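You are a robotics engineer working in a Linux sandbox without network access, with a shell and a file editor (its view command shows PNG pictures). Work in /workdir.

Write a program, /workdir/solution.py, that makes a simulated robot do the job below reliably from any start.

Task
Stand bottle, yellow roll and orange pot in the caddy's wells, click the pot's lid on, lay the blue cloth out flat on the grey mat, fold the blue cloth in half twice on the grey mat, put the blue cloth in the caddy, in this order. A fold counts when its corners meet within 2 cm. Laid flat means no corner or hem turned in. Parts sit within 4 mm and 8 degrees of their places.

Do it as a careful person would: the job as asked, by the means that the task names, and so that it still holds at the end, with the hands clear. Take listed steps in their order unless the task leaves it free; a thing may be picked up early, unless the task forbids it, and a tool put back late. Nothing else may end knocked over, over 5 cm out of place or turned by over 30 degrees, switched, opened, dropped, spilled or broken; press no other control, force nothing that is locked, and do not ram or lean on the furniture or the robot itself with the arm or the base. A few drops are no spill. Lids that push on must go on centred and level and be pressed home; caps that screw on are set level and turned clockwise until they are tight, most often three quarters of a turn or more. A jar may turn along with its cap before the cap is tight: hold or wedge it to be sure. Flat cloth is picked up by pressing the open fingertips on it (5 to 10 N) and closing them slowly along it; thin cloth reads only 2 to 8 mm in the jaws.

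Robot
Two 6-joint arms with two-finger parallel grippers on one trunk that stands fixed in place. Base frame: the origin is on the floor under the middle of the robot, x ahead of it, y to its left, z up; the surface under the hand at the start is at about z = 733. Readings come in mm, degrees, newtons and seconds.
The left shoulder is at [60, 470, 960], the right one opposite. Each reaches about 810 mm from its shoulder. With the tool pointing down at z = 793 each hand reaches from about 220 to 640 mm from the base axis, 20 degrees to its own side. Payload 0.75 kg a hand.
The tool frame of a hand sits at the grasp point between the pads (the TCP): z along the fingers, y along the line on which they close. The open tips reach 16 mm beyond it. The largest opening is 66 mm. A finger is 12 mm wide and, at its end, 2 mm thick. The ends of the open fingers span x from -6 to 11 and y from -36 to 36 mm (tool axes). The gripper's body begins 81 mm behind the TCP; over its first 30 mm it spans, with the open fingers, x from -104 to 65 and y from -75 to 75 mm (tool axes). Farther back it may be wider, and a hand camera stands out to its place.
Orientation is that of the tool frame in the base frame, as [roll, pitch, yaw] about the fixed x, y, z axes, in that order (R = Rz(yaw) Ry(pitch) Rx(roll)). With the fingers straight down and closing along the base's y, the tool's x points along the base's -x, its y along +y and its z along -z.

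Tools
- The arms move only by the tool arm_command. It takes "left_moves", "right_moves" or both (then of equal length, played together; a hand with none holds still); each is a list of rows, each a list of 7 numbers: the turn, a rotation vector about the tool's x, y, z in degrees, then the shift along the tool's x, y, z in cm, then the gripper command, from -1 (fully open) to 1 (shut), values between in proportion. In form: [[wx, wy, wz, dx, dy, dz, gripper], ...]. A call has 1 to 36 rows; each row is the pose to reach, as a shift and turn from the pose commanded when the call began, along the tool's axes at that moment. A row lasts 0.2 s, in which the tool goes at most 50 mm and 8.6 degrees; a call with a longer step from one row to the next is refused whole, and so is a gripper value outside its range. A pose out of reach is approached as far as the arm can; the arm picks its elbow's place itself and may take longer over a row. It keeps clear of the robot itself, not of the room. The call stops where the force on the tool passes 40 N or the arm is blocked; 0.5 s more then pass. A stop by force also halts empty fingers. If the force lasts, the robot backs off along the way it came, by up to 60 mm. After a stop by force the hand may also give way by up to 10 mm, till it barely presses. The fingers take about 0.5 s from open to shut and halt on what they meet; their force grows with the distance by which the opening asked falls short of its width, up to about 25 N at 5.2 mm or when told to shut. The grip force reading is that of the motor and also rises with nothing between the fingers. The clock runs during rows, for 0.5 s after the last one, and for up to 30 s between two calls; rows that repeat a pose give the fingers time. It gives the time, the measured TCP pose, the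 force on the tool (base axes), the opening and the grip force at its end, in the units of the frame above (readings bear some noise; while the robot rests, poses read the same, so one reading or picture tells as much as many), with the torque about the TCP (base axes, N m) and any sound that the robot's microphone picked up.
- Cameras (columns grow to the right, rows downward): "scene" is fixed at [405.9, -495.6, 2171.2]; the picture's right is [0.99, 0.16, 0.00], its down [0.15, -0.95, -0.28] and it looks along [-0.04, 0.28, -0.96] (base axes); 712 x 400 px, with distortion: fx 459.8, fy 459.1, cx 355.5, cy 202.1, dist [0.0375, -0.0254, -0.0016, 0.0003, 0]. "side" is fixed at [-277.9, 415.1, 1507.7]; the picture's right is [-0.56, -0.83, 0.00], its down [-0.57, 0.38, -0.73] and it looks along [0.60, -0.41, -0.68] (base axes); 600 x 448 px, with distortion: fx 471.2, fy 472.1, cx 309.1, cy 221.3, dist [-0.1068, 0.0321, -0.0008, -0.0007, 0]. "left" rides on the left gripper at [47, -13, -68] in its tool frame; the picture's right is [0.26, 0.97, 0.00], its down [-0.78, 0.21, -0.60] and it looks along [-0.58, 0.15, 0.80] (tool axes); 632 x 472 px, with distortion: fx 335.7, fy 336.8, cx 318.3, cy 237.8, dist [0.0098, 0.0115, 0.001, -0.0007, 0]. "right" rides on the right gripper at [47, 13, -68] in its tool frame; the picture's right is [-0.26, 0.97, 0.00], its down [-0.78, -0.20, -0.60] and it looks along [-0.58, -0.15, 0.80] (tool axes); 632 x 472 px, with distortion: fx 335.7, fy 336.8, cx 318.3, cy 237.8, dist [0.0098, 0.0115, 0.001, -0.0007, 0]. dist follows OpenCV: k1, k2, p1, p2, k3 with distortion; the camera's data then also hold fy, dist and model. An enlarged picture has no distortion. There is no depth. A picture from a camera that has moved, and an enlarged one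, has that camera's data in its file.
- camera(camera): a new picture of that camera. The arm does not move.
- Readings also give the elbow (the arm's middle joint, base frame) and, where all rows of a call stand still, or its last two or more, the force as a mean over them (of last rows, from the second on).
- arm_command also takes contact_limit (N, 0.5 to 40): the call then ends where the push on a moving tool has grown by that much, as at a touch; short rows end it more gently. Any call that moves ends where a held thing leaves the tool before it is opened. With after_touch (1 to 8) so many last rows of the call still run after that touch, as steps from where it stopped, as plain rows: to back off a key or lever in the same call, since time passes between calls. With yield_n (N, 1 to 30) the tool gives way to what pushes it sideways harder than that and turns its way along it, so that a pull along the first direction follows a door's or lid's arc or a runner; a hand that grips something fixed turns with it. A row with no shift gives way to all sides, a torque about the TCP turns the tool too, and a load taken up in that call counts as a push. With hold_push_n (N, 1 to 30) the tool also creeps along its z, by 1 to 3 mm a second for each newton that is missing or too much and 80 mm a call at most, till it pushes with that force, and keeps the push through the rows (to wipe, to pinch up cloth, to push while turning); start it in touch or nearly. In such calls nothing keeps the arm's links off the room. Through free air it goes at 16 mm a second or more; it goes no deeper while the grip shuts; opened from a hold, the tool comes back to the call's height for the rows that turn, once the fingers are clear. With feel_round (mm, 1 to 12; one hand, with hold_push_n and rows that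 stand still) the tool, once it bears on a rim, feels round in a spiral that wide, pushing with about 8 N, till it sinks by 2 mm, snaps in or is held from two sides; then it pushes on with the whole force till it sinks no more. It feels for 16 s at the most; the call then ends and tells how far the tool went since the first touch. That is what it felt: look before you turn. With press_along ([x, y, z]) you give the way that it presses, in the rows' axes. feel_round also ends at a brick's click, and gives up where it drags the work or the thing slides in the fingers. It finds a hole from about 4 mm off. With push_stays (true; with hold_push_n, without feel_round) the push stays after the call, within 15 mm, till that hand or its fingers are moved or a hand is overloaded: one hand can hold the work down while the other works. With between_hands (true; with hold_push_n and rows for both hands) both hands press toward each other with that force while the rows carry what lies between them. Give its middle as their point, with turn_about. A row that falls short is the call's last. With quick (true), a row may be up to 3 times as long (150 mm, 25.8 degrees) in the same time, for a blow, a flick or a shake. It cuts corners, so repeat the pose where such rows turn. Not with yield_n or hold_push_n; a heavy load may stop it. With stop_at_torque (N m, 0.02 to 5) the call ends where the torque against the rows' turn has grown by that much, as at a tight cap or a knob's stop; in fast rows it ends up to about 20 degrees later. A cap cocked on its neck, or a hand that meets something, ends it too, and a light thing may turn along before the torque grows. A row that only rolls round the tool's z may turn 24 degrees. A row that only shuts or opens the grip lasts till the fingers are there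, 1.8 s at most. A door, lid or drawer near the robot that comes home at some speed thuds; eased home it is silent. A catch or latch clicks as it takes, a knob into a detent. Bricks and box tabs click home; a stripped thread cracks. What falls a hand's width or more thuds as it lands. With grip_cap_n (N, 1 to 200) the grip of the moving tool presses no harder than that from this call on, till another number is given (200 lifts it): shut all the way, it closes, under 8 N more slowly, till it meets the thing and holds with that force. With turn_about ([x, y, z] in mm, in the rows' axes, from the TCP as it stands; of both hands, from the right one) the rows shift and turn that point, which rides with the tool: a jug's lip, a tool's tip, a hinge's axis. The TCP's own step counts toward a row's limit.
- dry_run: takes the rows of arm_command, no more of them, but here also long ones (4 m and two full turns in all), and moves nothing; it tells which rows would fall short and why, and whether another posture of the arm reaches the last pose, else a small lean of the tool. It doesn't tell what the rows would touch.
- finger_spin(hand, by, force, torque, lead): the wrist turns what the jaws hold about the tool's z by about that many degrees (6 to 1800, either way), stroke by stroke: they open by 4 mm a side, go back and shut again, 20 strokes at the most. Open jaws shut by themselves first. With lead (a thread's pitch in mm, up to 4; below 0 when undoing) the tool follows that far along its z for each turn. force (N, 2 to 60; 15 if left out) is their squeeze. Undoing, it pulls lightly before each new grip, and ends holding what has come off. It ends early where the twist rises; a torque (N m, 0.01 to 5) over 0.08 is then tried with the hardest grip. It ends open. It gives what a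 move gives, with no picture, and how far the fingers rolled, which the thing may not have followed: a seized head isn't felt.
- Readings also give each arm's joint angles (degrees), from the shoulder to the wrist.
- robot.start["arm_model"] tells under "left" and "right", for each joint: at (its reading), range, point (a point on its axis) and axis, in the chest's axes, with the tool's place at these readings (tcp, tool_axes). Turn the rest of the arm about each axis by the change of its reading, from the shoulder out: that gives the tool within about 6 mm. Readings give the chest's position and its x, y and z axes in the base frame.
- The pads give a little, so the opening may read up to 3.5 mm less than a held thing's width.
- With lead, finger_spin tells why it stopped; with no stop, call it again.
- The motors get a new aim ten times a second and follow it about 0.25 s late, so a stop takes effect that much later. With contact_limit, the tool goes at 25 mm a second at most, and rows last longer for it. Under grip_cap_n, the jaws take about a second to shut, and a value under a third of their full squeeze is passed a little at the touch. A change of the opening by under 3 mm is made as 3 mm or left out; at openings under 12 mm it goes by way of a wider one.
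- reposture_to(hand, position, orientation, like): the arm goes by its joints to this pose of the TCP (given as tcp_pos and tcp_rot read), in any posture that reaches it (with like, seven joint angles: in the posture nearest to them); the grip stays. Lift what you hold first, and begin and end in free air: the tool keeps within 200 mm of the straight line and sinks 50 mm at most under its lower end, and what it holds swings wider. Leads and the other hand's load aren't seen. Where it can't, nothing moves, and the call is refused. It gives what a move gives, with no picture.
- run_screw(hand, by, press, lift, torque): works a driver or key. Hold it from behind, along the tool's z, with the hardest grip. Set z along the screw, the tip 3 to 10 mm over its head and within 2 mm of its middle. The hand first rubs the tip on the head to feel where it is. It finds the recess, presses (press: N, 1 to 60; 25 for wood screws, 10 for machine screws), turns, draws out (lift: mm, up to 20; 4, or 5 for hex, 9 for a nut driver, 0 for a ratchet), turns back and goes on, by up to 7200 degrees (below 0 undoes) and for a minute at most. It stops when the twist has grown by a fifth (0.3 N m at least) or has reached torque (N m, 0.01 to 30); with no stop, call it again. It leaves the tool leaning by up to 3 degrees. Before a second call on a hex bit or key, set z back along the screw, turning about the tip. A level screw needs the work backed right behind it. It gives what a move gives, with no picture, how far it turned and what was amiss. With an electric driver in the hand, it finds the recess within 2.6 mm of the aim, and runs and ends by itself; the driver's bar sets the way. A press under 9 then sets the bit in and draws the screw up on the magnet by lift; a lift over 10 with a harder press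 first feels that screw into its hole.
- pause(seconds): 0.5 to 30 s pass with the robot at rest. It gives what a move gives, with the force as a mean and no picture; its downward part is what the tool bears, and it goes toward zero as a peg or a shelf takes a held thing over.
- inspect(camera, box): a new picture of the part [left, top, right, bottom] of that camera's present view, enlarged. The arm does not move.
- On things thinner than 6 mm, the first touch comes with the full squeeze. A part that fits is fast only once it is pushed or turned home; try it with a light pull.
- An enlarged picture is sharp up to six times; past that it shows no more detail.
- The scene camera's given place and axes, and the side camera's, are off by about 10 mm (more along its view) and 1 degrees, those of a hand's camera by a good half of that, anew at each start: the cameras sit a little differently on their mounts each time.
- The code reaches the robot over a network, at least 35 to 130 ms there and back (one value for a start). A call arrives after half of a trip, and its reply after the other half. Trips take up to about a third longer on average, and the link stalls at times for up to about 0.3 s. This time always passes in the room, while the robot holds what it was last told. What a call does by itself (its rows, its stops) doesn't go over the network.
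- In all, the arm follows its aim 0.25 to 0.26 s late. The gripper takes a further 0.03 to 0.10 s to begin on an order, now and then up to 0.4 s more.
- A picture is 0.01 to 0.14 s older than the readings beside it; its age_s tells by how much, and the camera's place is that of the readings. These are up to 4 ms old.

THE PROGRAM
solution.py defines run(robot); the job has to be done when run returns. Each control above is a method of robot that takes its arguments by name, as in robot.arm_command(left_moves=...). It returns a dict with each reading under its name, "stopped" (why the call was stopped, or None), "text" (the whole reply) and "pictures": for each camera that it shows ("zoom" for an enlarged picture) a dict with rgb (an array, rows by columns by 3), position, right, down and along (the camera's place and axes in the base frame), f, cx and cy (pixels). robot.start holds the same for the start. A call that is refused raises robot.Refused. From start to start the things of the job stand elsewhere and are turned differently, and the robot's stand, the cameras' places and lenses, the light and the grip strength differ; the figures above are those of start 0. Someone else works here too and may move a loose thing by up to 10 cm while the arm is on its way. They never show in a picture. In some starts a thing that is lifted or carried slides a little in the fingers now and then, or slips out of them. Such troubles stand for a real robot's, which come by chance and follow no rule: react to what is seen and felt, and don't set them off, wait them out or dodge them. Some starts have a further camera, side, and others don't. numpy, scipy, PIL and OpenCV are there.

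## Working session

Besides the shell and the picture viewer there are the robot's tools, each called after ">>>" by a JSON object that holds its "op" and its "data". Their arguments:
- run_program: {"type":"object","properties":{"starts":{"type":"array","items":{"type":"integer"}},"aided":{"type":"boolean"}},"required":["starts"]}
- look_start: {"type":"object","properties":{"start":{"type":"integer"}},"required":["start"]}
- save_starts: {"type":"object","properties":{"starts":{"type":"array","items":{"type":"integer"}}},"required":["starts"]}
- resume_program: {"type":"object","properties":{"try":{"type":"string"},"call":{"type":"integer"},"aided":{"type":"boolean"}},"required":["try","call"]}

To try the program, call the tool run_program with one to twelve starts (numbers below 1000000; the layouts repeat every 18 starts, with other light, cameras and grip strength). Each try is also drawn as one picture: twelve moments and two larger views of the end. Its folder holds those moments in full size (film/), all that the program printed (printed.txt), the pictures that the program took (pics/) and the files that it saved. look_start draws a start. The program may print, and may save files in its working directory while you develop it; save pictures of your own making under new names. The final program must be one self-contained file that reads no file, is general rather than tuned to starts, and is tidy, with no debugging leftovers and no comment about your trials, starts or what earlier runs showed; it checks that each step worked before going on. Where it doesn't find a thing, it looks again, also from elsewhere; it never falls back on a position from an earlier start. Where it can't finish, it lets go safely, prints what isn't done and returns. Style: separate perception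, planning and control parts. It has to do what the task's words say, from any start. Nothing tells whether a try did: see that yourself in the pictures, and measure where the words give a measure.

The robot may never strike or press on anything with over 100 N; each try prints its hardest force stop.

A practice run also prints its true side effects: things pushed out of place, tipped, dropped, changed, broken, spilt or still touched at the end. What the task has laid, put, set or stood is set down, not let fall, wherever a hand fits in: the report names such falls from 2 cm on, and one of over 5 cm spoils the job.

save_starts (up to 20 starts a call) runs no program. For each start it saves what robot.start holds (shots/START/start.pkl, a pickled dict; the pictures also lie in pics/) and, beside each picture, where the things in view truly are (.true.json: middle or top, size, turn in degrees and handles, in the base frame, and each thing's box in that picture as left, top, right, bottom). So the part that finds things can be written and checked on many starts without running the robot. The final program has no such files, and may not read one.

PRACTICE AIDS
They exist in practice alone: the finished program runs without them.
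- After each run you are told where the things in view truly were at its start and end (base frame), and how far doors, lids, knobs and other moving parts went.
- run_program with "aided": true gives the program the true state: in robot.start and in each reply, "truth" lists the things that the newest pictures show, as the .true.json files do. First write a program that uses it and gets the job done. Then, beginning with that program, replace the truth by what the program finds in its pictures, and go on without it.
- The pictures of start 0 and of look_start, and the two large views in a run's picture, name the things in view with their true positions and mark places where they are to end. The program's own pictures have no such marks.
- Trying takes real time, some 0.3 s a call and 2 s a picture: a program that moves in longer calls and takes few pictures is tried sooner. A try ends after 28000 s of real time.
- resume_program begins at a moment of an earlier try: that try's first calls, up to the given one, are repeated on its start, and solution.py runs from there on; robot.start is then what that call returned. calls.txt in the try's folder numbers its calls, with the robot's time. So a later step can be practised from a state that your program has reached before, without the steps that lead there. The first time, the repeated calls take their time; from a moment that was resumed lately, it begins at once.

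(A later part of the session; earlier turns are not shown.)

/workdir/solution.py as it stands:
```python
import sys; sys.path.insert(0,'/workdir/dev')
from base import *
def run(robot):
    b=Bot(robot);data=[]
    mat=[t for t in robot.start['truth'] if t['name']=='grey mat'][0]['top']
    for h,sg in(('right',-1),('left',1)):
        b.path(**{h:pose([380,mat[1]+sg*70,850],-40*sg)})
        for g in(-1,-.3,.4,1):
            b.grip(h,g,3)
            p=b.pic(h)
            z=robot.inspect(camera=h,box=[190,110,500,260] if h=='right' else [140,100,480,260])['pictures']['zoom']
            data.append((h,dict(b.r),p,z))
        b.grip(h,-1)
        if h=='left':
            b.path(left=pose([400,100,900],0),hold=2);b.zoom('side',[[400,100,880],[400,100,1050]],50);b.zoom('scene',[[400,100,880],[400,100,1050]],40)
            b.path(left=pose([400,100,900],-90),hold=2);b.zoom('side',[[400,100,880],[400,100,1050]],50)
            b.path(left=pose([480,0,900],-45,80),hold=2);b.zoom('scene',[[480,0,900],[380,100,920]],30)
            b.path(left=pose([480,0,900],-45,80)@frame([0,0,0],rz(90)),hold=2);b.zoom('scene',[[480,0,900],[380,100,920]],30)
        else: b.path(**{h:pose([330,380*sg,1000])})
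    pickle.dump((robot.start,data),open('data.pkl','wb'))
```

```bash
mkdir -p /workdir/src; cd /workdir; cat > src/10_geometry.py <<'EOF'
# =============================================================================
# Geometry
# =============================================================================

UP = np.array([0.0, 0.0, 1.0])
FINGERS_DOWN = np.diag([-1.0, 1.0, -1.0])


def norm(v):
    return float(np.linalg.norm(v))


def unit(v):
    v = np.asarray(v, float)
    return v / max(norm(v), 1e-9)


def wrap(angle):
    return (angle + 180.0) % 360.0 - 180.0


def bearing(v):
    return math.degrees(math.atan2(v[1], v[0]))


def heading(angle):
    return np.array([math.cos(math.radians(angle)), math.sin(math.radians(angle))])


def left_of(v):
    return np.array([-v[1], v[0]])


def at_height(xy, z):
    """One point or an array of points of the plan, put at height z."""
    xy = np.asarray(xy, float)[..., :2]
    return np.concatenate([xy, np.broadcast_to(z, xy.shape[:-1])[..., None]], -1)


def rotation(vector):
    """Rotation matrix of a rotation vector in degrees."""
    return cv2.Rodrigues(np.radians(np.asarray(vector, float)))[0]


def rotation_vector(matrix):
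    return Rotation.from_matrix(matrix).as_rotvec(degrees=True)


def frame(position=(0, 0, 0), axes=None):
    pose = np.eye(4)
    pose[:3, 3] = position
    if axes is not None:
        pose[:3, :3] = axes
    return pose


def inverse(pose):
    return frame(-pose[:3, :3].T @ pose[:3, 3], pose[:3, :3].T)


def apply(pose, points):
    return np.asarray(points, float) @ pose[:3, :3].T + pose[:3, 3]


def shifted(pose, shift):
    return frame(pose[:3, 3] + shift, pose[:3, :3])


def nudged(pose, change):
    """The pose shifted by change[:3] and turned in place by change[3:]."""
    return frame(pose[:3, 3] + change[:3], rotation(change[3:]) @ pose[:3, :3])


def plan_pose(xy, yaw, z=0.0):
    return frame(at_height(xy, z), rotation(yaw * UP))


def hand_pose(position, yaw, lean=(0.0, 0.0)):
    """Fingers down and turned by yaw, then swung by |lean| degrees to point along lean."""
    swing = rotation([lean[1], -lean[0], 0.0])
    return frame(position, swing @ rotation(yaw * UP) @ FINGERS_DOWN)


def yaw_and_lean(pose):
    """The inverse of hand_pose."""
    along = pose[:3, 2]
    lean = unit(along[:2]) * math.degrees(math.atan2(norm(along[:2]), -along[2]))
    level = rotation([lean[1], -lean[0], 0.0]).T @ pose[:3, :3]
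    return bearing(-level[:2, 0]), lean


def pose_gap(a, b):
    return norm(a[:3, 3] - b[:3, 3]), norm(rotation_vector(a[:3, :3].T @ b[:3, :3]))


def rectangle(half_x, half_y):
    return np.array([[half_x, half_y], [-half_x, half_y], [-half_x, -half_y], [half_x, -half_y]], float)


class Kinematics:
    """One arm's joint chain, with the offsets by which its motors misread it."""

    JOINTS = [0, 1, 3, 4, 5, 6]

    def __init__(self, model, chest):
        self.rest = np.array(model["at"], float)[self.JOINTS]
        self.limits = np.array(model["range"], float)[self.JOINTS]
        self.points = apply(chest, model["point"])[self.JOINTS]
        self.axes = np.array([unit(chest[:3, :3] @ model["axis"][j]) for j in self.JOINTS])
        tool_axes = Rotation.from_matrix(np.array(model["tool_axes"]).T).as_matrix()
        self.tool = chest @ frame(model["tcp"], tool_axes)
        self.shoulder, self.elbow, self.wrist = self.points[[1, 2, 4]]
        self.upper = norm(self.elbow - self.shoulder)
        self.fore = norm(self.wrist - self.elbow)
        self.hand = norm(self.tool[:3, 3] - self.wrist)
        self.rest_angles = self._link_angles(self.tool)
        self.signs = np.array([np.sign(self.axes[0, 2]), 1, 1,
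                               np.sign(self.axes[3] @ (self.wrist - self.elbow)), 1,
                               np.sign(self.axes[5] @ self.tool[:3, 2])])
        self.joint_offsets = np.zeros(6)
        self.base_offset = np.zeros(3)

    def forward(self, joints):
        pose = np.eye(4)
        for axis, point, angle in zip(self.axes, self.points, joints - self.rest):
            turn = rotation(axis * angle)
            pose = pose @ frame(point - turn @ point, turn)
        return pose @ self.tool

    def _link_angles(self, pose):
        """Azimuth, shoulder, elbow, forearm roll, wrist bend and tool roll, elbow up."""
        reach = pose[:3, 3] - self.hand * pose[:3, 2] - self.shoulder
        span = min(norm(reach), self.upper + self.fore - 1e-6)
        azimuth = bearing(reach)
        rise = math.degrees(math.atan2(reach[2], norm(reach[:2])))
        opening = math.degrees(math.acos(np.clip(
            (self.upper ** 2 + span ** 2 - self.fore ** 2) / (2 * self.upper * span), -1, 1)))
        bend = 180 - math.degrees(math.acos(np.clip(
            (self.upper ** 2 + self.fore ** 2 - span ** 2) / (2 * self.upper * self.fore), -1, 1)))
        forearm = rotation(azimuth * UP) @ rotation([0, bend - rise - opening, 0])
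        wrist = forearm.T @ pose[:3, :3]
        along = wrist[:, 2]
        roll = math.degrees(math.atan2(along[1], -along[2]))
        pitch = math.degrees(math.acos(np.clip(along[0], -1, 1)))
        if abs(roll) > 110:
            roll, pitch = wrap(roll + 180), -pitch
        rest = (rotation([roll, 0, 0]) @ rotation([0, pitch, 0])).T @ wrist
        spin = math.degrees(math.atan2(rest[2, 1], rest[1, 1]))
        return np.array([azimuth, -rise - opening, bend, roll, pitch, spin])

    def solve(self, pose):
        """Joint angles that truly put the tool at the pose."""
        angles = self._link_angles(shifted(pose, -self.base_offset))
        return wrap(self.rest + self.signs * (angles - self.rest_angles))

    def slack(self, pose):
        """How far the wrist is from the stretched arm's length, in mm."""
        wrist = pose[:3, 3] - self.hand * pose[:3, 2] - self.base_offset
        return self.upper + self.fore - norm(wrist - self.shoulder)

    def reaches(self, pose, slack=10.0):
        if self.slack(pose) < slack:
            return False
        joints = self.solve(pose) - self.joint_offsets
        return bool(np.all(joints > self.limits[:, 0] + 4) and np.all(joints < self.limits[:, 1] - 4))

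    def azimuth(self, point):
        return bearing(np.asarray(point)[:2] - self.shoulder[:2])

    def true_pose(self, read_pose, joints):
        drift = self.forward(joints + self.joint_offsets) @ inverse(self.forward(joints))
        return shifted(drift @ read_pose, self.base_offset)

    def motor_pose(self, pose):
        """The pose to command so that the tool truly comes to the given one."""
        joints = self.solve(pose)
        drift = self.forward(joints - self.joint_offsets) @ inverse(self.forward(joints))
        return drift @ shifted(pose, -self.base_offset)

    def pose_of_command(self, command):
        return self.true_pose(command, self.solve(shifted(command, self.base_offset)))


EOF
cat > src/20_views.py <<'EOF'
# =============================================================================
# Perception: pictures and edge fitting
# =============================================================================

def given_pose(picture):
    axes = np.array([picture["right"], picture["down"], picture["along"]], float).T
    return frame(picture["position"], Rotation.from_matrix(axes).as_matrix())


class View:
    """A picture together with the best known pose of its camera."""

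    def __init__(self, picture, pose=None):
        self.rgb = np.asarray(picture["rgb"])[..., :3].astype(np.float32)
        self.focal = np.array([picture["f"], picture.get("fy", picture["f"])], float)
        self.centre = np.array([picture["cx"], picture["cy"]], float)
        self.distortion = np.array(picture.get("dist", np.zeros(5)), float)
        self.pose = given_pose(picture) if pose is None else pose
        self.size = np.array(self.rgb.shape[1::-1])
        self.hidden = np.zeros(self.rgb.shape[:2], np.uint8)

    @property
    def eye(self):
        return self.pose[:3, 3]

    def project(self, points, pose=None):
        """Pixels of points; those behind or far beside the camera land outside the picture."""
        pose = self.pose if pose is None else pose
        local = (np.asarray(points, float) - pose[:3, 3]) @ pose[:3, :3]
        depth = np.maximum(local[..., 2], 1.0)
        x, y = local[..., 0] / depth, local[..., 1] / depth
        k1, k2, p1, p2, k3 = self.distortion
        r2 = np.minimum(x * x + y * y, 2.0)
        gain = 1 + r2 * (k1 + r2 * (k2 + r2 * k3))
        xy = np.clip(x * y, -1, 1)
        bent = np.stack([x * gain + 2 * p1 * xy + p2 * (r2 + 2 * np.minimum(x * x, 2)),
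                         y * gain + 2 * p2 * xy + p1 * (r2 + 2 * np.minimum(y * y, 2))], -1)
        return bent * self.focal + self.centre

    def rays(self, pixels):
        pixels = np.asarray(pixels, float)
        flat = ((pixels - self.centre) / self.focal).reshape(-1, 1, 2)
        straight = cv2.undistortPoints(flat, np.eye(3), self.distortion).reshape(pixels.shape)
        return at_height(straight, 1.0) @ self.pose[:3, :3].T

    def on_plane(self, pixels, z):
        """Where the pixels' rays meet the level plane at height z, in the plan."""
        rays = self.rays(pixels)
        return self.eye[:2] + rays[..., :2] * ((z - self.eye[2]) / np.minimum(rays[..., 2:], -1e-3))

    def pixel_size(self, point):
        """Millimetres per pixel at the point's distance."""
        return float((np.asarray(point) - self.eye) @ self.pose[:3, 2]) / self.focal[0]

    def inside(self, pixels, border=1):
        return np.all((pixels >= border) & (pixels <= self.size - 1 - border), -1)

    def shows(self, pixels):
        return self.inside(pixels) & (sample(self.hidden, pixels, order=0) == 0)

    def hide(self, points, margin=0.0):
        """Mark what lies behind the hull of the points as unseen."""
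        points = np.asarray(points, float)
        points = points[(points - self.eye) @ self.pose[:3, 2] > 5]
        if len(points) >= 3:
            hull = cv2.convexHull(np.clip(self.project(points), -8000, 8000).astype(np.int32))
            cv2.fillConvexPoly(self.hidden, hull, 1)
            if margin:
                cv2.polylines(self.hidden, [hull], True, 1, max(1, int(2 * margin)))


def sample(image, pixels, order=1):
    pixels = np.asarray(pixels, float)
    rows, columns = np.atleast_1d(pixels[..., 1]), np.atleast_1d(pixels[..., 0])
    values = ndimage.map_coordinates(image, [rows, columns], order=order, mode="nearest")
    return values.reshape(pixels.shape[:-1])


class Outline:
    """Model points on edges, each with the edge's direction and a step towards its outer side."""

    def __init__(self, points, along, outward):
        self.points, self.along, self.outward = (np.asarray(a, float) for a in (points, along, outward))

    @staticmethod
    def line(start, end, outward, count):
        start, end = np.asarray(start, float), np.asarray(end, float)
        share = (np.arange(count)[:, None] + 1.0) / (count + 1)
        return Outline(start + share * (end - start), np.tile(unit(end - start), (count, 1)),
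                       np.tile(unit(outward), (count, 1)))

    @staticmethod
    def polygon(corners, z, count):
        """The sides of a level polygon whose corners run anticlockwise."""
        return Outline.join([Outline.line(at_height(a, z), at_height(b, z), at_height(-left_of(b - a), 0), count)
                             for a, b in zip(corners, np.roll(corners, -1, 0))])

    @staticmethod
    def circle(centre, radius, count):
        angles = np.linspace(0, 2 * np.pi, count, endpoint=False)
        outward = np.stack([np.cos(angles), np.sin(angles), 0 * angles], 1)
        return Outline(np.asarray(centre) + radius * outward, np.cross(UP, outward), outward)

    @staticmethod
    def join(parts):
        return Outline(*(np.concatenate([getattr(p, name) for p in parts])
                         for name in ("points", "along", "outward")))

    def moved(self, pose):
        turn = pose[:3, :3].T
        return Outline(apply(pose, self.points), self.along @ turn, self.outward @ turn)

    def only(self, keep):
        return Outline(self.points[keep], self.along[keep], self.outward[keep])


class Matches:
    """Where a picture shows the points of an outline: the steepest drop of a field near each."""

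    def __init__(self, view, field, outline, reach, least_step, pose=None, either_way=False):
        pixels = view.project(outline.points, pose)
        along = view.project(outline.points + 0.2 * outline.along, pose) - pixels
        outward = view.project(outline.points + 0.2 * outline.outward, pose) - pixels
        normals = np.stack([-along[:, 1], along[:, 0]], 1)
        normals /= np.maximum(np.linalg.norm(normals, axis=1, keepdims=True), 1e-9)
        normals *= np.where((normals * outward).sum(1) < 0, -1, 1)[:, None]
        offsets = np.arange(-reach - 2.5, reach + 2.51, 0.5)
        probes = pixels[:, None] + normals[:, None] * offsets[:, None]
        profile, seen = sample(field, probes), view.shows(probes)
        steps = profile[:, :-6] - profile[:, 6:]
        steps = (np.abs(steps) if either_way else steps) * (seen[:, :-6] & seen[:, 6:])
        offsets = offsets[3:-3]
        nearness = 1 - 0.35 * (offsets / (reach + 1)) ** 2
        best = (steps * nearness)[:, 2:-2].argmax(1) + 2
        rows = np.arange(len(best))
        around = np.stack([steps[rows, best + k] for k in range(-2, 3)], 1)
        weights = np.maximum(around - around.min(1, keepdims=True), 0) + 1e-9
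        found = offsets[best] + 0.5 * (weights @ np.arange(-2, 3)) / weights.sum(1)
        self.visible = view.shows(pixels)
        self.keep = self.visible & (steps[rows, best] > least_step)
        self.view, self.normals = view, normals[self.keep]
        self.pixels = (pixels + normals * found[:, None])[self.keep]

    def errors(self, points, pose=None):
        """Pixel distances of the outline's points, placed anew, from the edges found."""
        return ((self.view.project(points[self.keep], pose) - self.pixels) * self.normals).sum(1)


def robust_fit(errors, start, prior, spread, scale):
    """Parameters that shrink the pixel errors, outliers aside, while staying near their prior."""
    def residuals(x):
        e = errors(x) / scale
        return np.concatenate([np.sign(e) * np.sqrt(np.log1p(e * e)), (x - prior) / spread])
    origin = np.asarray(start, float)
    fit = least_squares(lambda step: residuals(origin + step - 1), np.ones(len(origin)),
                        diff_step=1e-4, max_nfev=25, xtol=1e-4, ftol=1e-4)
    return origin + fit.x - 1


def log_brightness(view):
    return np.log(view.rgb.mean(2) + 4.0)


EOF
cat > src/25_calibration.py <<'EOF'
# =============================================================================
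# Perception: the mat as a gauge for cameras and arms
# =============================================================================

class Mat:
    def __init__(self, centre, yaw):
        self.centre, self.yaw = np.asarray(centre, float), float(yaw)
        self.pose = plan_pose(self.centre, self.yaw)
        self.corners = apply(self.pose, at_height(rectangle(MAT_SIDE / 2, MAT_SIDE / 2), MAT_Z))

    def point(self, x, y):
        return apply(self.pose, [x, y, 0.0])[:2]


MAT_OUTLINE = Outline.polygon(rectangle(MAT_SIDE / 2, MAT_SIDE / 2), MAT_Z - 0.5, 50)


def mat_field(view):
    """High on the grey mat and low on the white table; coloured things are hidden."""
    view.hidden |= cv2.dilate(coloured(view).astype(np.uint8), np.ones((5, 5), np.uint8))
    return -log_brightness(view)


def find_mat(view):
    """The mat in a fixed camera's picture: a square darker than the table all round it."""
    step, low = 4.0, np.array([120.0, -560.0])
    grid = low + step * np.stack(np.meshgrid(np.arange(190), np.arange(280), indexing="ij"), -1)
    pixels = view.project(at_height(grid, MAT_Z))
    plan = sample(log_brightness(view), pixels)
    half, best = MAT_SIDE / 2, (-np.inf, None)
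    for yaw in np.arange(-44.0, 45.0, 2.0):
        outline = MAT_OUTLINE.moved(plan_pose((0, 0), yaw))
        middle = int(half * 1.5 / step)
        kernel = np.zeros((2 * middle + 1, 2 * middle + 1), np.float32)
        for side, weight in ((9, 1), (-9, -1)):
            cells = np.round((outline.points + side * outline.outward)[:, :2] / step).astype(int) + middle
            np.add.at(kernel, (cells[:, 0], cells[:, 1]), weight / len(cells))
        score = cv2.filter2D(plan.astype(np.float32), -1, kernel, borderType=cv2.BORDER_REPLICATE)
        cell = np.unravel_index(score.argmax(), score.shape)
        if score[cell] > best[0]:
            best = (score[cell], Mat(grid[cell], yaw))
    return best[1] if best[0] > 0.3 else None


def fit_fixed_camera(view, mat, mat_spread):
    """The camera's pose and the mat's place that fit the mat's edges; None if they don't."""
    field, given = mat_field(view), view.pose
    spread = np.array([10, 10, 12, 1, 1, 1, mat_spread, mat_spread, mat_spread / 10])
    x = np.zeros(9)

    def outline(x):
        return MAT_OUTLINE.moved(plan_pose(mat.centre + x[6:8], mat.yaw + x[8]))

    for reach in np.array([16, 8, 4, 2.5]) / min(1.0, view.pixel_size(at_height(mat.centre, MAT_Z))):
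        matches = Matches(view, field, outline(x), reach, 0.2, nudged(given, x[:6]))
        x = robust_fit(lambda x: matches.errors(outline(x).points, nudged(given, x[:6])),
                       x, 0, spread, reach / 5)
    if (np.abs(matches.errors(outline(x).points, nudged(given, x[:6]))) < 1).sum() < 110:
        return None
    return nudged(given, x[:6]), Mat(mat.centre + x[6:8], mat.yaw + x[8])


def finger_outline(opening):
    """The edges of both fingertips that the hand's camera sees against what lies beyond."""
    parts = []
    for side in (1, -1):
        front = np.array([6.2, side * opening / 2, TIP_REACH])
        back = np.array([-4.0, side * opening / 2, TIP_REACH])
        outer = front + [0, side * 1.6, 0]
        parts += [Outline.line(front, back, UP, 6),
                  Outline.line(back, back + [-10.2, side * 2.8, -30], [-1, -side, 0], 14),
                  Outline.line(outer, outer + [3.6, side * 9.9, -20], [1, 0, 0], 14)]
    return Outline.join(parts)


def hide_fingers(view, tool_pose, opening):
    for side in (1, -1):
        sections = ((TIP_REACH, -4, 6.2, 0, 2), (-14, -14.5, 12, 1, 17), (-45, -26, 18, 3, 28))
        corners = [[x, side * (opening / 2 + y), z] for z, x0, x1, y0, y1 in sections
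                   for x in (x0, x1) for y in (y0, y1)]
        view.hide(apply(tool_pose, corners), margin=0.012 * view.focal[0])


def fit_camera_mount(views, openings, mount):
    """The shift of the hand's camera on its mount, from where it sees the fingertips."""
    fields = [-log_brightness(view) for view in views]
    outlines = [finger_outline(opening) for opening in openings]
    field = cv2.GaussianBlur(np.mean(fields, 0), (0, 0), 2.0)
    outline, best = outlines[0], (-np.inf, None)
    for shift in itertools.product(np.arange(-16.0, 16.1, 1.6), repeat=2):
        shifts = at_height(np.tile(shift, (17, 1)), np.linspace(-18, 18, 17))[:, None]
        inner = views[0].project(outline.points - 1.2 * outline.outward - shifts, mount)
        outer = views[0].project(outline.points + 1.2 * outline.outward - shifts, mount)
        score = np.minimum(sample(field, inner) - sample(field, outer), 0.6).mean(1)
        if score.max() > best[0]:
            best = (score.max(), shifts[score.argmax(), 0])
    shift = best[1]
    for reach in (8, 4, 2.5):
        matches = [Matches(v, f, o, reach, 0.15, shifted(mount, shift)) for v, f, o in zip(views, fields, outlines)]
        shift = robust_fit(lambda x: np.concatenate([m.errors(o.points, shifted(mount, x))
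                                                     for m, o in zip(matches, outlines)]),
                           shift, 0, 20.0, reach / 5)
    return shifted(mount, shift)


class Glimpse:
    """A hand camera's picture of the mat, with the readings that go with it."""

    def __init__(self, view, read_pose, joints, opening):
        self.view, self.read_pose, self.joints, self.opening = view, read_pose, joints, opening


class ArmGauge:
    """Fits one arm's joint offsets, base offset and camera turn to its glimpses of the mat."""

    SPREAD = np.array([2, 2, 2, 4, 4, 4, 4, 4, 12, 0.6, 0.6, 0.6])

    def __init__(self, kinematics, mount, glimpses):
        self.kinematics, self.glimpses = kinematics, glimpses
        self.seen_mount = fit_camera_mount([g.view for g in glimpses], [g.opening for g in glimpses], mount)
        self.fields = [mat_field(g.view) for g in glimpses]
        for g in glimpses:
            g.view.pose = self.seen_mount
            hide_fingers(g.view, np.eye(4), g.opening)

    def adopt(self, x):
        """Set the arm's offsets; returns the camera's mount, turned about the fingertips."""
        self.kinematics.joint_offsets, self.kinematics.base_offset = x[:6].copy(), x[6:9].copy()
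        pivot = frame([0, 0, 8])
        return pivot @ frame(axes=rotation(x[9:])) @ inverse(pivot) @ self.seen_mount

    def cameras(self, x):
        mount = self.adopt(x)
        return [self.kinematics.true_pose(g.read_pose, g.joints) @ mount for g in self.glimpses]

    def match(self, x, outline, reach):
        self.matches = [Matches(g.view, field, outline, reach, 0.2, camera)
                        for g, field, camera in zip(self.glimpses, self.fields, self.cameras(x))]

    def errors(self, x, outline):
        return np.concatenate([m.errors(outline.points, c) for m, c in zip(self.matches, self.cameras(x))])


def fit_arms(gauges, mat):
    """Calibrate the arms together; returns their camera mounts, the mat and each arm's share of fitting edges."""
    count = len(ArmGauge.SPREAD)
    spread = np.concatenate([ArmGauge.SPREAD] * len(gauges) + [[30, 30, 2]])
    x = np.zeros(len(spread))

    def parts(x):
        outline = MAT_OUTLINE.moved(plan_pose(mat.centre + x[-3:-1], mat.yaw + x[-1]))
        return [(gauge, x[k * count:(k + 1) * count], outline) for k, gauge in enumerate(gauges)]

    for reach in (70, 45, 25, 12, 6, 4):
        for gauge, own, outline in parts(x):
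            gauge.match(own, outline, reach)
        x = robust_fit(lambda x: np.concatenate([g.errors(own, o) for g, own, o in parts(x)]),
                       x, 0, spread / 2.5, max(reach / 5, 1.5))
    shares = [(np.abs(g.errors(own, o)) < 2.5).sum() / max(1, sum(m.visible.sum() for m in g.matches))
              for g, own, o in parts(x)]
    mounts = [g.adopt(own) for g, own, _ in parts(x)]
    return mounts, Mat(mat.centre + x[-3:-1], mat.yaw + x[-1]), shares


EOF
cat > src/22_colour.py <<'EOF'
# =============================================================================
# Perception: colours
# =============================================================================

def balanced(view):
    """The picture scaled so that its bright, nearly neutral surfaces are white (1, 1, 1)."""
    if not hasattr(view, "white_balanced"):
        pixels = view.rgb[::4, ::4].reshape(-1, 3)
        top, low = pixels.max(1), pixels.min(1)
        neutral = pixels[(top - low < 0.22 * top) & (top < 252) & (top > 45)]
        if len(neutral) < 100:
            neutral = np.full((1, 3), 200.0)
        level = neutral.mean(1)
        bright = neutral[level >= np.percentile(level, 60)]
        cast = np.median(bright / bright.mean(1, keepdims=True), 0)
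        smooth = cv2.GaussianBlur(view.rgb, (0, 0), 0.7)
        view.white_balanced = (smooth / (cast * np.percentile(pixels.mean(1), 97))).astype(np.float32)
    return view.white_balanced


def coloured(view):
    image = balanced(view)
    return image.max(2) - image.min(2) > 0.25 * image.max(2) + 0.03


def blueness(view):
    red, _, blue = balanced(view).transpose(2, 0, 1)
    return (blue - red) / (blue + red + 0.06)


EOF
cat > src/00_head.py <<'EOF'
"""Pack the cleaning caddy.

The bottle, the roll and the pot are stood in their wells, the lid is clicked on,
and the cloth is spread on the mat, folded twice and laid in the caddy's tray.
Lengths are in mm, angles in degrees, forces in N.
"""
import itertools
import math

import cv2
import numpy as np
from scipy import ndimage
from scipy.optimize import least_squares
from scipy.spatial.transform import Rotation

TABLE_Z = 730.0
MAT_Z = 733.0
MAT_SIDE = 366.0
TIP_REACH = 16.0
FULL_OPENING = 66.0


class Failure(Exception):
    """A step that could not be done."""


EOF
cat > src/50_control.py <<'EOF'
# =============================================================================
# Control: arms and cameras
# =============================================================================

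class Arm:
    """What is known of one arm: its model, its last readings and what it was last told."""

    def __init__(self, name, start):
        self.name, self.side = name, 1 if name == "left" else -1
        chest = frame(start["chest position"], np.array(start["chest axes"], float).T)
        self.kinematics = Kinematics(start["arm_model"][name], chest)
        self.read(start)
        self.command = self.read_pose
        self.aim_opening = min(self.opening, FULL_OPENING)
        self.mount = inverse(self.read_pose) @ given_pose(start["pictures"][name])

    def read(self, reply):
        axes = Rotation.from_euler("xyz", reply[self.name + "_tcp_rot"], degrees=True).as_matrix()
        self.read_pose = frame(reply[self.name + "_tcp_pos"], axes)
        self.joints = np.array(reply[self.name + "_joint angles"], float)[Kinematics.JOINTS]
        self.opening = float(reply[self.name + "_gripper_width"])
        self.force = np.array(reply.get(self.name + "_mean force", reply[self.name + "_wrist_force"]), float)

    @property
    def pose(self):
        return self.kinematics.true_pose(self.read_pose, self.joints)

    @property
    def position(self):
        return self.pose[:3, 3]

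    @property
    def aim(self):
        """Where the tool would be if it followed its last command exactly."""
        return self.kinematics.pose_of_command(self.command)

    def between(self, start, end, share):
        """A pose on the straight way, turning the way that keeps the wrist within its range."""
        (yaw0, lean0), (yaw1, lean1) = yaw_and_lean(start), yaw_and_lean(end)
        yaw0, yaw1 = (self.unwound(yaw, pose) for yaw, pose in ((yaw0, start), (yaw1, end)))
        return hand_pose(start[:3, 3] + share * (end[:3, 3] - start[:3, 3]),
                         yaw0 + share * (yaw1 - yaw0), lean0 + share * (lean1 - lean0))

    def unwound(self, yaw, pose):
        azimuth = self.kinematics.azimuth(pose[:3, 3] - self.kinematics.hand * pose[:3, 2])
        return azimuth + wrap(yaw - azimuth)


class Rig:
    """The robot's controls, in true poses of the base frame."""

    ROWS = 36

    def __init__(self, robot):
        self.robot = robot
        self.left, self.right = Arm("left", robot.start), Arm("right", robot.start)
        self.arms = (self.left, self.right)
        self.fixed_views = {name: View(picture) for name, picture in robot.start["pictures"].items()
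                            if name in ("scene", "side")}
        self.heard = ""

    def other(self, arm):
        return self.right if arm is self.left else self.left

    def _take(self, reply):
        self.reply = reply
        self.heard += " ".join(line for line in reply["text"].lower().splitlines() if "sound" in line)
        for arm in self.arms:
            arm.read(reply)
        return reply

    def play(self, tracks, **options):
        """Play rows of (pose, opening) for each arm; False if the robot stopped them."""
        commands = {arm: [arm.kinematics.motor_pose(pose) for pose, _ in track] for arm, track in tracks.items()}
        for first in range(0, len(next(iter(tracks.values()))), self.ROWS):
            rows = {}
            for arm, track in tracks.items():
                part = list(zip(commands[arm], track))[first:first + self.ROWS]
                rows[arm.name + "_moves"] = [self._row(arm.command, command, opening) for command, (_, opening) in part]
                arm.command, (_, arm.aim_opening) = part[-1]
            reply = self._take(self.robot.arm_command(**rows, **options))
            if reply["stopped"] or "hold_push_n" in options:
                for arm in tracks:
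                    arm.command = arm.read_pose
            if reply["stopped"]:
                return False
        return True

    @staticmethod
    def _row(origin, command, opening):
        step = inverse(origin) @ command
        grip = float(np.clip(1 - 2 * opening / FULL_OPENING, -1, 1))
        return [*map(float, rotation_vector(step[:3, :3])), *map(float, step[:3, 3] / 10), grip]

    def move(self, ways, speed=200.0, opening=None, rest=0, **options):
        """Move arms together along straight lines through equally many poses each."""
        ways = {arm: [arm.aim] + (way if isinstance(way, list) else [way]) for arm, way in ways.items()}
        tracks = {arm: [] for arm in ways}
        for leg in range(len(next(iter(ways.values()))) - 1):
            rows = 1
            for arm, way in ways.items():
                start, end = way[leg], way[leg + 1]
                quarters = [arm.between(start, end, share) for share in np.linspace(0, 1, 5)]
                distance, angle = 4 * np.max([pose_gap(a, b) for a, b in zip(quarters, quarters[1:])], 0)
                rows = max(rows, math.ceil(distance / (0.2 * speed)), math.ceil(angle / 7.5))
            for arm, way in ways.items():
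                width = arm.aim_opening if opening is None else opening
                tracks[arm] += [(arm.between(way[leg], way[leg + 1], (k + 1) / rows), width) for k in range(rows)]
        return self.play({arm: track + track[-1:] * rest for arm, track in tracks.items()}, **options)

    def settle(self, goals, tolerance=1.0, tries=4):
        """Work off what friction and sag leave between the tools and their goals."""
        for _ in range(tries):
            ways = {}
            for arm, goal in goals.items():
                pose = arm.pose
                change = np.concatenate([goal[:3, 3] - pose[:3, 3], rotation_vector(goal[:3, :3] @ pose[:3, :3].T)])
                if norm(change[:3]) > tolerance or norm(change[3:]) > 0.6 * tolerance:
                    change[:3] *= min(1.0, 15 / max(norm(change[:3]), 1e-6))
                    ways[arm] = nudged(arm.aim, change)
            if not ways or not self.move(ways, speed=60):
                break

    def go(self, arm, way, tolerance=None, **options):
        done = self.move({arm: way}, **options)
        if done and tolerance:
            self.settle({arm: way[-1] if isinstance(way, list) else way}, tolerance)
        return done

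    def set_opening(self, arms, opening, rows=1, **options):
        """Bring the jaws to the opening, over so many rows."""
        return self.play({arm: [(arm.aim, width) for width in np.linspace(arm.aim_opening, opening, rows + 1)[1:]]
                          for arm in arms}, **options)

    def pause(self, seconds):
        self._take(self.robot.pause(seconds=seconds))

    def hand_view(self, arm):
        view = View(self.robot.camera(camera=arm.name)["pictures"][arm.name], arm.pose @ arm.mount)
        hide_fingers(view, arm.pose, arm.opening)
        return view

    def glimpse(self, arm):
        picture = self.robot.camera(camera=arm.name)["pictures"][arm.name]
        return Glimpse(View(picture), arm.read_pose, arm.joints, arm.opening)

    def overview(self, camera="scene"):
        return View(self.robot.camera(camera=camera)["pictures"][camera], self.fixed_views[camera].pose)

    def close_up(self, points, camera="scene"):
        """An enlarged picture from a fixed camera of the part that holds the points."""
        whole = self.fixed_views[camera]
        pixels = whole.project(points)
        low = np.clip(pixels.min(0) - 3, 0, whole.size - 20)
        high = np.clip(pixels.max(0) + 3, low + 20, whole.size)
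        reply = self.robot.inspect(camera=camera, box=[int(v) for v in (*low, *high)])
        return View(reply["pictures"]["zoom"], whole.pose)


EOF
cat > src/60_setup.py <<'EOF'
# =============================================================================
# Control: getting ready
# =============================================================================

TRAVEL_Z = 960.0


def park_pose(arm):
    """Folded back over the robot's own stand, out of the fixed cameras' way."""
    return hand_pose([150.0, arm.side * 215.0, 1010.0], -arm.side * 75.0)


def park(rig, arms=None):
    ways = {}
    for arm in arms or rig.arms:
        if pose_gap(arm.aim, park_pose(arm))[0] > 30:
            aim = arm.aim
            ways[arm] = [shifted(aim, UP * max(0.0, 900 - aim[2, 3])), park_pose(arm)]
    if ways:
        rig.move(ways, speed=230)


def gauge_poses(arm, mat):
    """Poses, as varied as the work's, from which the hand's camera sees the mat's edges."""
    poses = []
    for x, y, z, yaw, lean, towards in ((-150, 150, 985, 0, 0, 0), (-70, 200, 930, -75, 5, 0),
                                        (-30, 120, 880, -115, 25, -20), (-10, 40, 950, 0, 30, 10),
                                        (-90, 10, 900, 75, 15, -20), (-140, 60, 850, 35, 0, 0)):
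        position = at_height(mat.point(x, arm.side * y), z)
        azimuth = arm.kinematics.azimuth(position)
        pose = hand_pose(position, azimuth + arm.side * yaw, lean * heading(azimuth + arm.side * towards))
        while arm.kinematics.slack(pose) < 25:
            pose = shifted(pose, at_height(-10 * heading(azimuth), 0))
        poses.append(pose)
    return poses


def calibrate(rig):
    """Find the mat, and gauge both arms and the fixed cameras on it."""
    park(rig)
    mat = find_mat(rig.overview())
    if mat is None:
        raise Failure("the grey mat was not found")
    gauges = []
    for arm in rig.arms:
        glimpses = []
        for pose in gauge_poses(arm, mat):
            rig.go(arm, pose, speed=230, opening=FULL_OPENING, rest=2)
            glimpses.append(rig.glimpse(arm))
        park(rig, [arm])
        gauges.append(ArmGauge(arm.kinematics, arm.mount, glimpses))
    mounts, mat, shares = fit_arms(gauges, mat)
    if min(shares) < 0.5:
        raise Failure("the arms could not be gauged on the mat")
    for arm, mount in zip(rig.arms, mounts):
        arm.mount = mount
    for camera, whole in list(rig.fixed_views.items()):
        view = rig.close_up(np.concatenate([mat.corners + d for d in at_height(rectangle(35, 35), 0)]), camera)
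        rough = find_mat(view)
        fit = rough and fit_fixed_camera(view, rough, 40.0)
        if fit:
            whole.pose = mat.pose @ inverse(fit[1].pose) @ fit[0]
        elif camera == "scene":
            raise Failure("the scene camera could not be gauged on the mat")
        else:
            del rig.fixed_views[camera]
    return mat


EOF
cat > build.py <<'EOF'
import glob,sys
src=''.join(open(f).read() for f in sorted(glob.glob('/workdir/src/*.py')))
open('/workdir/dev/sol.py','w').write(src)
if len(sys.argv)>1:
    src+=open('/workdir/dev/hooks.py').read()+open(sys.argv[1]).read()
open('/workdir/solution.py','w').write(src.rstrip()+'\n')
EOF
cat > dev/hooks.py <<'EOF'

import pickle, time, os, builtins
np.set_printoptions(precision=1, suppress=True, linewidth=170)
_log = None
def log(*a):
    global _log
    if _log is None: _log = open('log.txt', 'w')
    builtins.print(*a, file=_log, flush=True)
class Spy:
    def __init__(s, robot, start=None):
        s._r = robot; s.start = start or robot.start; s.Refused = robot.Refused; s.truth = robot.start.get('truth'); s.n = 0; s.t0 = time.time()
    def __getattr__(s, name):
        f = getattr(s._r, name)
        def g(**k):
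            r = f(**k); s.n += 1; s.last = r
            if r.get('truth'): s.truth = r['truth']
            if r.get('stopped'): log('   [stopped]', s.n, r['stopped'])
            extra = [l for l in r['text'].splitlines() if name not in ('camera', 'inspect', 'dry_run') and not l.startswith(('time', 'left_', 'right_', 'chest', 'left joints', 'right joints'))]
            if extra: log('   [text]', s.n, extra)
            return r
        return g
    def thing(s, name):
        t = [t for t in s.truth if t['name'] == name]
        return t[0] if t else None
def save_state(rig, name='state', **more):
    robot, rig.robot = rig.robot, None
    st = dict(arms=[(a.kinematics.joint_offsets, a.kinematics.base_offset, a.mount, a.command, a.aim_opening) for a in rig.arms],
              fixed={k: v.pose for k, v in rig.fixed_views.items()}, start=robot.start, n=robot.n, more=more)
    rig.robot = robot
    pickle.dump(st, open(name + '.pkl', 'wb')); log('saved', name, 'at call', robot.n, 'real', round(time.time() - robot.t0))
def load_state(robot, path):
    st = pickle.load(open(path, 'rb')); now = robot.start
    spy = Spy(robot, st['start']); spy.n = st['n']; rig = Rig(spy)
    for a, (j, b, m, c, o) in zip(rig.arms, st['arms']):
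        a.kinematics.joint_offsets, a.kinematics.base_offset, a.mount, a.command, a.aim_opening = j, b, m, c, o
    for k in list(rig.fixed_views):
        if k in st['fixed']: rig.fixed_views[k].pose = st['fixed'][k]
        else: del rig.fixed_views[k]
    rig.pause(0.5)
    return rig, st['more']
def save_view(view, name):
    cv2.imwrite(name + '.png', view.rgb[..., ::-1].astype(np.uint8))
    pickle.dump({k: v for k, v in view.__dict__.items() if k in ('focal', 'centre', 'distortion', 'pose', 'size', 'hidden')}, open(name + '.view', 'wb'))
EOF
cat > dev/e1.py <<'EOF'
def run(robot):
    robot=Spy(robot);rig=Rig(robot)
    for a in rig.arms:
        k=a.kinematics;log(a.name,k.solve(a.read_pose)-a.joints,pose_gap(k.forward(k.solve(park_pose(a))),park_pose(a)))
    fa=fit_arms
    def spy(g,m):
        t=time.time();r=fa(g,m);log('fit',time.time()-t,r[2],m.centre,m.yaw,[np.round(x.errors(np.r_[x.kinematics.joint_offsets,x.kinematics.base_offset,rotation_vector(mm[:3,:3]@x.seen_mount[:3,:3].T)],MAT_OUTLINE.moved(r[1].pose)).std(),2) for x,mm in zip(g,r[0])]);return r
    globals()['fit_arms']=spy
    m0=[a.mount for a in rig.arms]
    mat=calibrate(rig)
    log(mat.centre,mat.yaw,robot.thing('grey mat'))
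    for a,m in zip(rig.arms,m0): log(a.name,a.kinematics.joint_offsets,a.kinematics.base_offset,a.mount[:3,3]-m[:3,3],rotation_vector(a.mount[:3,:3]@m[:3,:3].T))
    log({k:v.pose[:3,3]-robot.start['pictures'][k]['position'] for k,v in rig.fixed_views.items()})
    save_state(rig,mat=(mat.centre,mat.yaw))
    for c in rig.fixed_views: save_view(rig.overview(c),'over_'+c)
    T={t['name']+('' if 'centre' in t else '_top'):t for t in robot.truth}
    pickle.dump(T,open('truth.pkl','wb'))
    for n in('caddy','small cleaner bottle','bag roll','shard pot','shard pot lid'):
        if n in T:
            c=np.array(T[n]['centre']);r=170 if n=='caddy' else 60
            for cam in rig.fixed_views: save_view(rig.close_up([c+[i*r,j*r,k*30] for i in(-1,1) for j in(-1,1) for k in(-1,1)],cam),'z_'+cam+'_'+n.split()[-1])
EOF
python3 build.py dev/e1.py; python3 -c "import solution"
```

```text
(no output)
```

>>> {"op": "run_program", "data": {"starts": [1,5,8], "aided": true}}

```text
start 1: the program ran to its end; ended at 45 s after 42 calls; force stops 0; side effects: none; picture: runs/005_start1/film.png
truly, at the start (base frame, mm): caddy middle [464.0, -336.0, 745.0], turned 50.0 degrees; small cleaner bottle middle [307.0, 428.0, 782.0], turned 63.0 degrees; bag roll middle [372.0, 295.0, 772.0], turned 105.0 degrees; shard pot middle [396.0, 380.0, 760.0], turned -47.0 degrees; shard pot lid middle [486.0, 284.0, 743.0], turned 111.0 degrees; blue cloth middle [630.0, 314.0, 751.0], its own corners [[656.0, 418.0, 731.0], [650.0, 329.0, 731.0], [580.0, 196.0, 734.0], [553.0, 328.0, 731.0]], 26% lying open; grey mat top [475.0, 29.0, 733.0], turned -90.0 degrees; caddy top [491.0, -358.0, 734.0], turned 50.0 degrees
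truly, at the end (base frame, mm): caddy middle [464.0, -336.0, 745.0], turned 50.0 degrees; small cleaner bottle middle [307.0, 428.0, 782.0], turned 63.0 degrees; bag roll middle [372.0, 295.0, 772.0], turned 105.0 degrees; shard pot middle [396.0, 380.0, 760.0], turned -47.0 degrees; shard pot lid middle [486.0, 284.0, 743.0], turned 111.0 degrees; blue cloth middle [630.0, 314.0, 751.0], its own corners [[656.0, 418.0, 731.0], [650.0, 329.0, 731.0], [580.0, 196.0, 734.0], [553.0, 328.0, 731.0]], 26% lying open; grey mat top [475.0, 29.0, 733.0], turned -90.0 degrees; caddy top [491.0, -358.0, 734.0], turned 50.0 degrees; green tablet carton middle [128.0, -555.0, 738.0], turned -2.0 degrees

start 5: the program ran to its end; ended at 48 s after 42 calls; force stops 0; side effects: none; picture: runs/005_start5/film.png
truly, at the start (base frame, mm): caddy middle [443.0, -340.0, 745.0], turned -152.0 degrees; small cleaner bottle middle [368.0, 323.0, 782.0], turned 13.0 degrees; bag roll middle [274.0, 260.0, 772.0], turned -113.0 degrees; shard pot middle [482.0, 295.0, 760.0], turned 32.0 degrees; shard pot lid middle [417.0, 432.0, 743.0], turned 141.0 degrees; blue cloth middle [603.0, 363.0, 748.0], its own corners [[628.0, 449.0, 731.0], [596.0, 362.0, 731.0], [563.0, 220.0, 731.0], [533.0, 391.0, 733.0]], 24% lying open; grey mat top [475.0, 29.0, 733.0], turned -90.0 degrees; caddy top [426.0, -309.0, 734.0], turned -152.0 degrees
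truly, at the end (base frame, mm): caddy middle [443.0, -340.0, 745.0], turned -152.0 degrees; small cleaner bottle middle [368.0, 323.0, 782.0], turned 13.0 degrees; bag roll middle [274.0, 260.0, 772.0], turned -113.0 degrees; shard pot middle [482.0, 295.0, 760.0], turned 32.0 degrees; shard pot lid middle [417.0, 432.0, 743.0], turned 141.0 degrees; blue cloth middle [603.0, 363.0, 748.0], its own corners [[628.0, 449.0, 731.0], [596.0, 362.0, 731.0], [563.0, 220.0, 731.0], [533.0, 391.0, 733.0]], 24% lying open; grey mat top [475.0, 29.0, 733.0], turned -90.0 degrees; caddy top [426.0, -309.0, 734.0], turned -152.0 degrees

start 8: the program ran to its end; ended at 46 s after 42 calls; force stops 0; side effects: none; picture: runs/005_start8/film.png
truly, at the start (base frame, mm): caddy middle [515.0, -335.0, 745.0], turned 37.0 degrees; small cleaner bottle middle [411.0, 319.0, 782.0], turned 70.0 degrees; bag roll middle [332.0, 289.0, 772.0], turned -10.0 degrees; shard pot middle [301.0, 433.0, 760.0], turned -74.0 degrees; shard pot lid middle [457.0, 411.0, 743.0], turned -1.0 degrees; blue cloth middle [657.0, 312.0, 744.0], its own corners [[666.0, 401.0, 731.0], [626.0, 334.0, 731.0], [616.0, 170.0, 734.0], [688.0, 308.0, 752.0]], 21% lying open; grey mat top [475.0, 29.0, 733.0], turned -90.0 degrees; caddy top [537.0, -363.0, 734.0], turned 37.0 degrees
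truly, at the end (base frame, mm): caddy middle [515.0, -335.0, 745.0], turned 37.0 degrees; small cleaner bottle middle [411.0, 319.0, 782.0], turned 70.0 degrees; bag roll middle [332.0, 289.0, 772.0], turned -10.0 degrees; shard pot middle [301.0, 433.0, 760.0], turned -74.0 degrees; shard pot lid middle [457.0, 411.0, 743.0], turned -1.0 degrees; blue cloth middle [657.0, 312.0, 744.0], its own corners [[666.0, 401.0, 731.0], [626.0, 334.0, 731.0], [616.0, 170.0, 734.0], [688.0, 308.0, 752.0]], 21% lying open; grey mat top [475.0, 29.0, 733.0], turned -90.0 degrees; caddy top [537.0, -363.0, 734.0], turned 37.0 degrees; blue tablet carton middle [268.0, -555.0, 738.0], turned 3.0 degrees
```

```bash
cd /workdir; tail -n 30 runs/005*/log.txt | cut -c1-250
```

```text
==> runs/005_start1/log.txt <==
left [ 0. -0. -0.  0. -0. -0.] (0.06912043497168431, 0.02649264581065379)
right [-0.   0.1 -0.1 -0.   0.1 -0.1] (0.16235082493235195, 0.049042700587435706)
fit 1.7699451446533203 [np.float64(0.9780033840947546), np.float64(0.9982238010657194)] [476.  32.] 0.0 [np.float64(0.62), np.float64(0.57)]
[470.7  31.2] 0.4509961542919507 {'name': 'grey mat', 'top': [475.0, 29.0, 733.0], 'size': [366.0, 366.0], 'yaw': -90.0}
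left [-0.4 -0.3  0.7  1.   1.2 -0.9] [ 0.5 -0.6 -0.6] [ 0.5  3.3 -6.1] [-0.1  0.   0. ]
right [ 1.2  0.1  0.1 -1.7 -0.6 -0.2] [-0.4  0.6 -0.3] [-0.8 -3.2  2.6] [ 0.5 -0.2 -0. ]
{'scene': array([-4.7,  8.2, -5.2]), 'side': array([ 8.8, 10.6,  1.2])}
saved state at call 30 real 37

==> runs/005_start5/log.txt <==
left [-0.   0.1 -0.  -0.   0.1  0. ] (0.09242030061627077, 0.036162461711811776)
right [-0.1  0.  -0.  -0.   0.   0. ] (0.09354540126707049, 0.05038207301088952)
fit 1.8908090591430664 [np.float64(0.9700996677740864), np.float64(0.9846678023850085)] [476.  24.] 0.0 [np.float64(0.78), np.float64(0.73)]
[474.5  31.9] 0.573693391155476 {'name': 'grey mat', 'top': [475.0, 29.0, 733.0], 'size': [366.0, 366.0], 'yaw': -90.0}
left [ 0.1  0.1  1.  -2.2 -0.  -0.4] [ 0.6 -5.   2.2] [-1.6  6.1  2.3] [-0.4  0.4  0. ]
right [ 1.8  0.5  0.4 -4.6 -2.1 -0. ] [-0.6  4.8  3.2] [ 1.5  1.6 -4.3] [ 0.5 -0.1 -0. ]
{'scene': array([-14.6,   2. ,  -2.1]), 'side': array([-8. , -2.4, -1.4])}
saved state at call 30 real 38

==> runs/005_start8/log.txt <==
left [-0.1  0.  -0.  -0.   0.1 -0.1] (0.06698792732938598, 0.028567645881012182)
right [ 0.   0.1 -0.2 -0.1  0.1 -0. ] (0.12389680054033257, 0.0479213118285096)
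fit 2.0858652591705322 [np.float64(0.9797639123102867), np.float64(0.9925512104283054)] [480.  44.] 0.0 [np.float64(0.64), np.float64(0.66)]
[474.  26.] -0.12346161329325589 {'name': 'grey mat', 'top': [475.0, 29.0, 733.0], 'size': [366.0, 366.0], 'yaw': -90.0}
left [ 0.2 -0.1 -0.1  0.9 -0.5  2.5] [-0.1 -0.9 -1.5] [-7.7 -5.4  3.6] [ 0.3  0.6 -0. ]
right [ 0.4  0.3  0.4 -2.   0.4  1. ] [0.2 1.3 2. ] [-4.1  2.9 -3.6] [-0.2 -0.2  0. ]
{'scene': array([-9.9, -7.1, -3.5]), 'side': array([ -1.6, -15.7,  -5.7])}
saved state at call 30 real 38
```

```bash
cd /workdir; cat >> dev/hooks.py <<'EOF'
def corners(rig, mat):
    """true cloth corners in the program's frame"""
    rig.close_up(at_height(np.array([[230,-300],[720,-300],[720,480],[230,480.]]),733))
    c = rig.robot.thing('blue cloth'); m = [t for t in rig.robot.start['truth'] if t['name'] == 'grey mat'][0]
    return apply(mat.pose @ inverse(plan_pose(m['top'], 0)), c['own_corners']), c['lies_open']
def reach_pose(arm, p, closing, slack=15, prefer=None):
    best = None
    for yaw in (closing - 90, closing + 90):
        for lean in range(0, 46, 3):
            for sg in (1,):
                T = hand_pose(p, yaw, sg * lean * heading(yaw))
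                if arm.kinematics.reaches(T, slack):
                    cost = lean + 0.1 * abs(wrap(yaw - (arm.kinematics.azimuth(p) if prefer is None else prefer)))
                    if best is None or cost < best[0]: best = (cost, T)
    return best and best[1]
def air_pose(arm, p, yaw=None, least=0, slack=15):
    az = arm.kinematics.azimuth(p)
    for lean in range(least, 100, 2):
        T = hand_pose(p, az if yaw is None else yaw, lean * heading(az))
        if arm.kinematics.reaches(T, slack): return T
    raise Failure('no air pose %s' % p)
def tip_pose(T):
    return shifted(T, -TIP_REACH * T[:3, 2])
def st(arm): return (arm.name, 'tip', apply(arm.pose, [0, 0, 16]), 'F', arm.force, 'open', arm.opening)
EOF
cat > dev/e2.py <<'EOF'
def run(robot):
    rig,more=load_state(robot,'/workdir/runs/005_start1/state.pkl');mat=Mat(*more['mat']);L,R=rig.arms
    c,o=corners(rig,mat);log(c,o)
    save_view(rig.close_up([c[2]+[i*80,j*80,0] for i in(-1,1) for j in(-1,1)]),'a0')
    inw=unit(np.array([.5,.85]));p=c[2][:2]+22*inw
    T=reach_pose(L,at_height(p,749),bearing(inw));T=tip_pose(frame(at_height(p,733),T[:3,:3]));log(yaw_and_lean(T))
    rig.go(L,[air_pose(L,at_height(p,900)),shifted(T,UP*30)],opening=44,tolerance=1);log(st(L))
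    save_view(rig.hand_view(L),'a1')
    rig.go(L,shifted(T,UP*3),speed=40);log(st(L))
    for d in(-3,-8,-14):
        rig.go(L,shifted(T,UP*d),speed=40,rest=2);log(d,st(L))
    save_view(rig.hand_view(L),'a2');t=time.time()
    rig.set_opening([L],0,rows=10);log(st(L),time.time()-t)
    save_view(rig.hand_view(L),'a3');t=time.time()
    rig.go(L,shifted(T,UP*50),speed=80);log(st(L),time.time()-t)
    save_view(rig.hand_view(L),'a4');log(corners(rig,mat));t=time.time()
    rig.go(L,[air_pose(L,[520,120,950]),air_pose(L,[430,30,1200],least=60)],speed=150,rest=5);log(st(L),time.time()-t,yaw_and_lean(L.pose))
    for k in range(3):
        log(corners(rig,mat));rig.pause(1)
    box=[[430+i*120,30+j*120,z] for i in(-1,1) for j in(-1,1) for z in(740,1230)]
    save_view(rig.close_up(box,'side'),'a5');save_view(rig.close_up(box),'a6')
    save_state(rig,mat=more['mat'])
EOF
python3 build.py dev/e2.py
```

```text
(no output)
```

>>> {"op": "resume_program", "data": {"try": "005_start1", "call": 30, "aided": true}}

```text
start 1: the program ran to its end; ended at 73 s after 27 calls; force stops 0; side effects: sk cloth is still touched; picture: runs/006_start1/film.png
truly, at the start (base frame, mm): caddy middle [464.0, -336.0, 745.0], turned 50.0 degrees; small cleaner bottle middle [307.0, 428.0, 782.0], turned 63.0 degrees; bag roll middle [372.0, 295.0, 772.0], turned 105.0 degrees; shard pot middle [396.0, 380.0, 760.0], turned -47.0 degrees; shard pot lid middle [486.0, 284.0, 743.0], turned 111.0 degrees; blue cloth middle [630.0, 314.0, 751.0], its own corners [[656.0, 418.0, 731.0], [650.0, 329.0, 731.0], [580.0, 196.0, 734.0], [553.0, 328.0, 731.0]], 26% lying open; grey mat top [475.0, 29.0, 733.0], turned -90.0 degrees; caddy top [491.0, -358.0, 734.0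], turned 50.0 degrees
truly, at the end (base frame, mm): caddy middle [464.0, -336.0, 745.0], turned 50.0 degrees; small cleaner bottle middle [307.0, 428.0, 782.0], turned 63.0 degrees; bag roll middle [372.0, 295.0, 772.0], turned 105.0 degrees; shard pot middle [396.0, 380.0, 760.0], turned -47.0 degrees; shard pot lid middle [486.0, 284.0, 743.0], turned 111.0 degrees; blue cloth middle [452.0, 17.0, 1033.0], its own corners [[472.0, 84.0, 869.0], [494.0, -24.0, 899.0], [405.0, 60.0, 1124.0], [425.0, 57.0, 1046.0]], 11% lying open; grey mat top [475.0, 29.0, 733.0], turned -90.0 degrees; caddy top [491.0, -358.0, 734.0], turned 50.0 degrees; green tablet carton middle [128.0, -555.0, 738.0], turned -2.0 degrees
```

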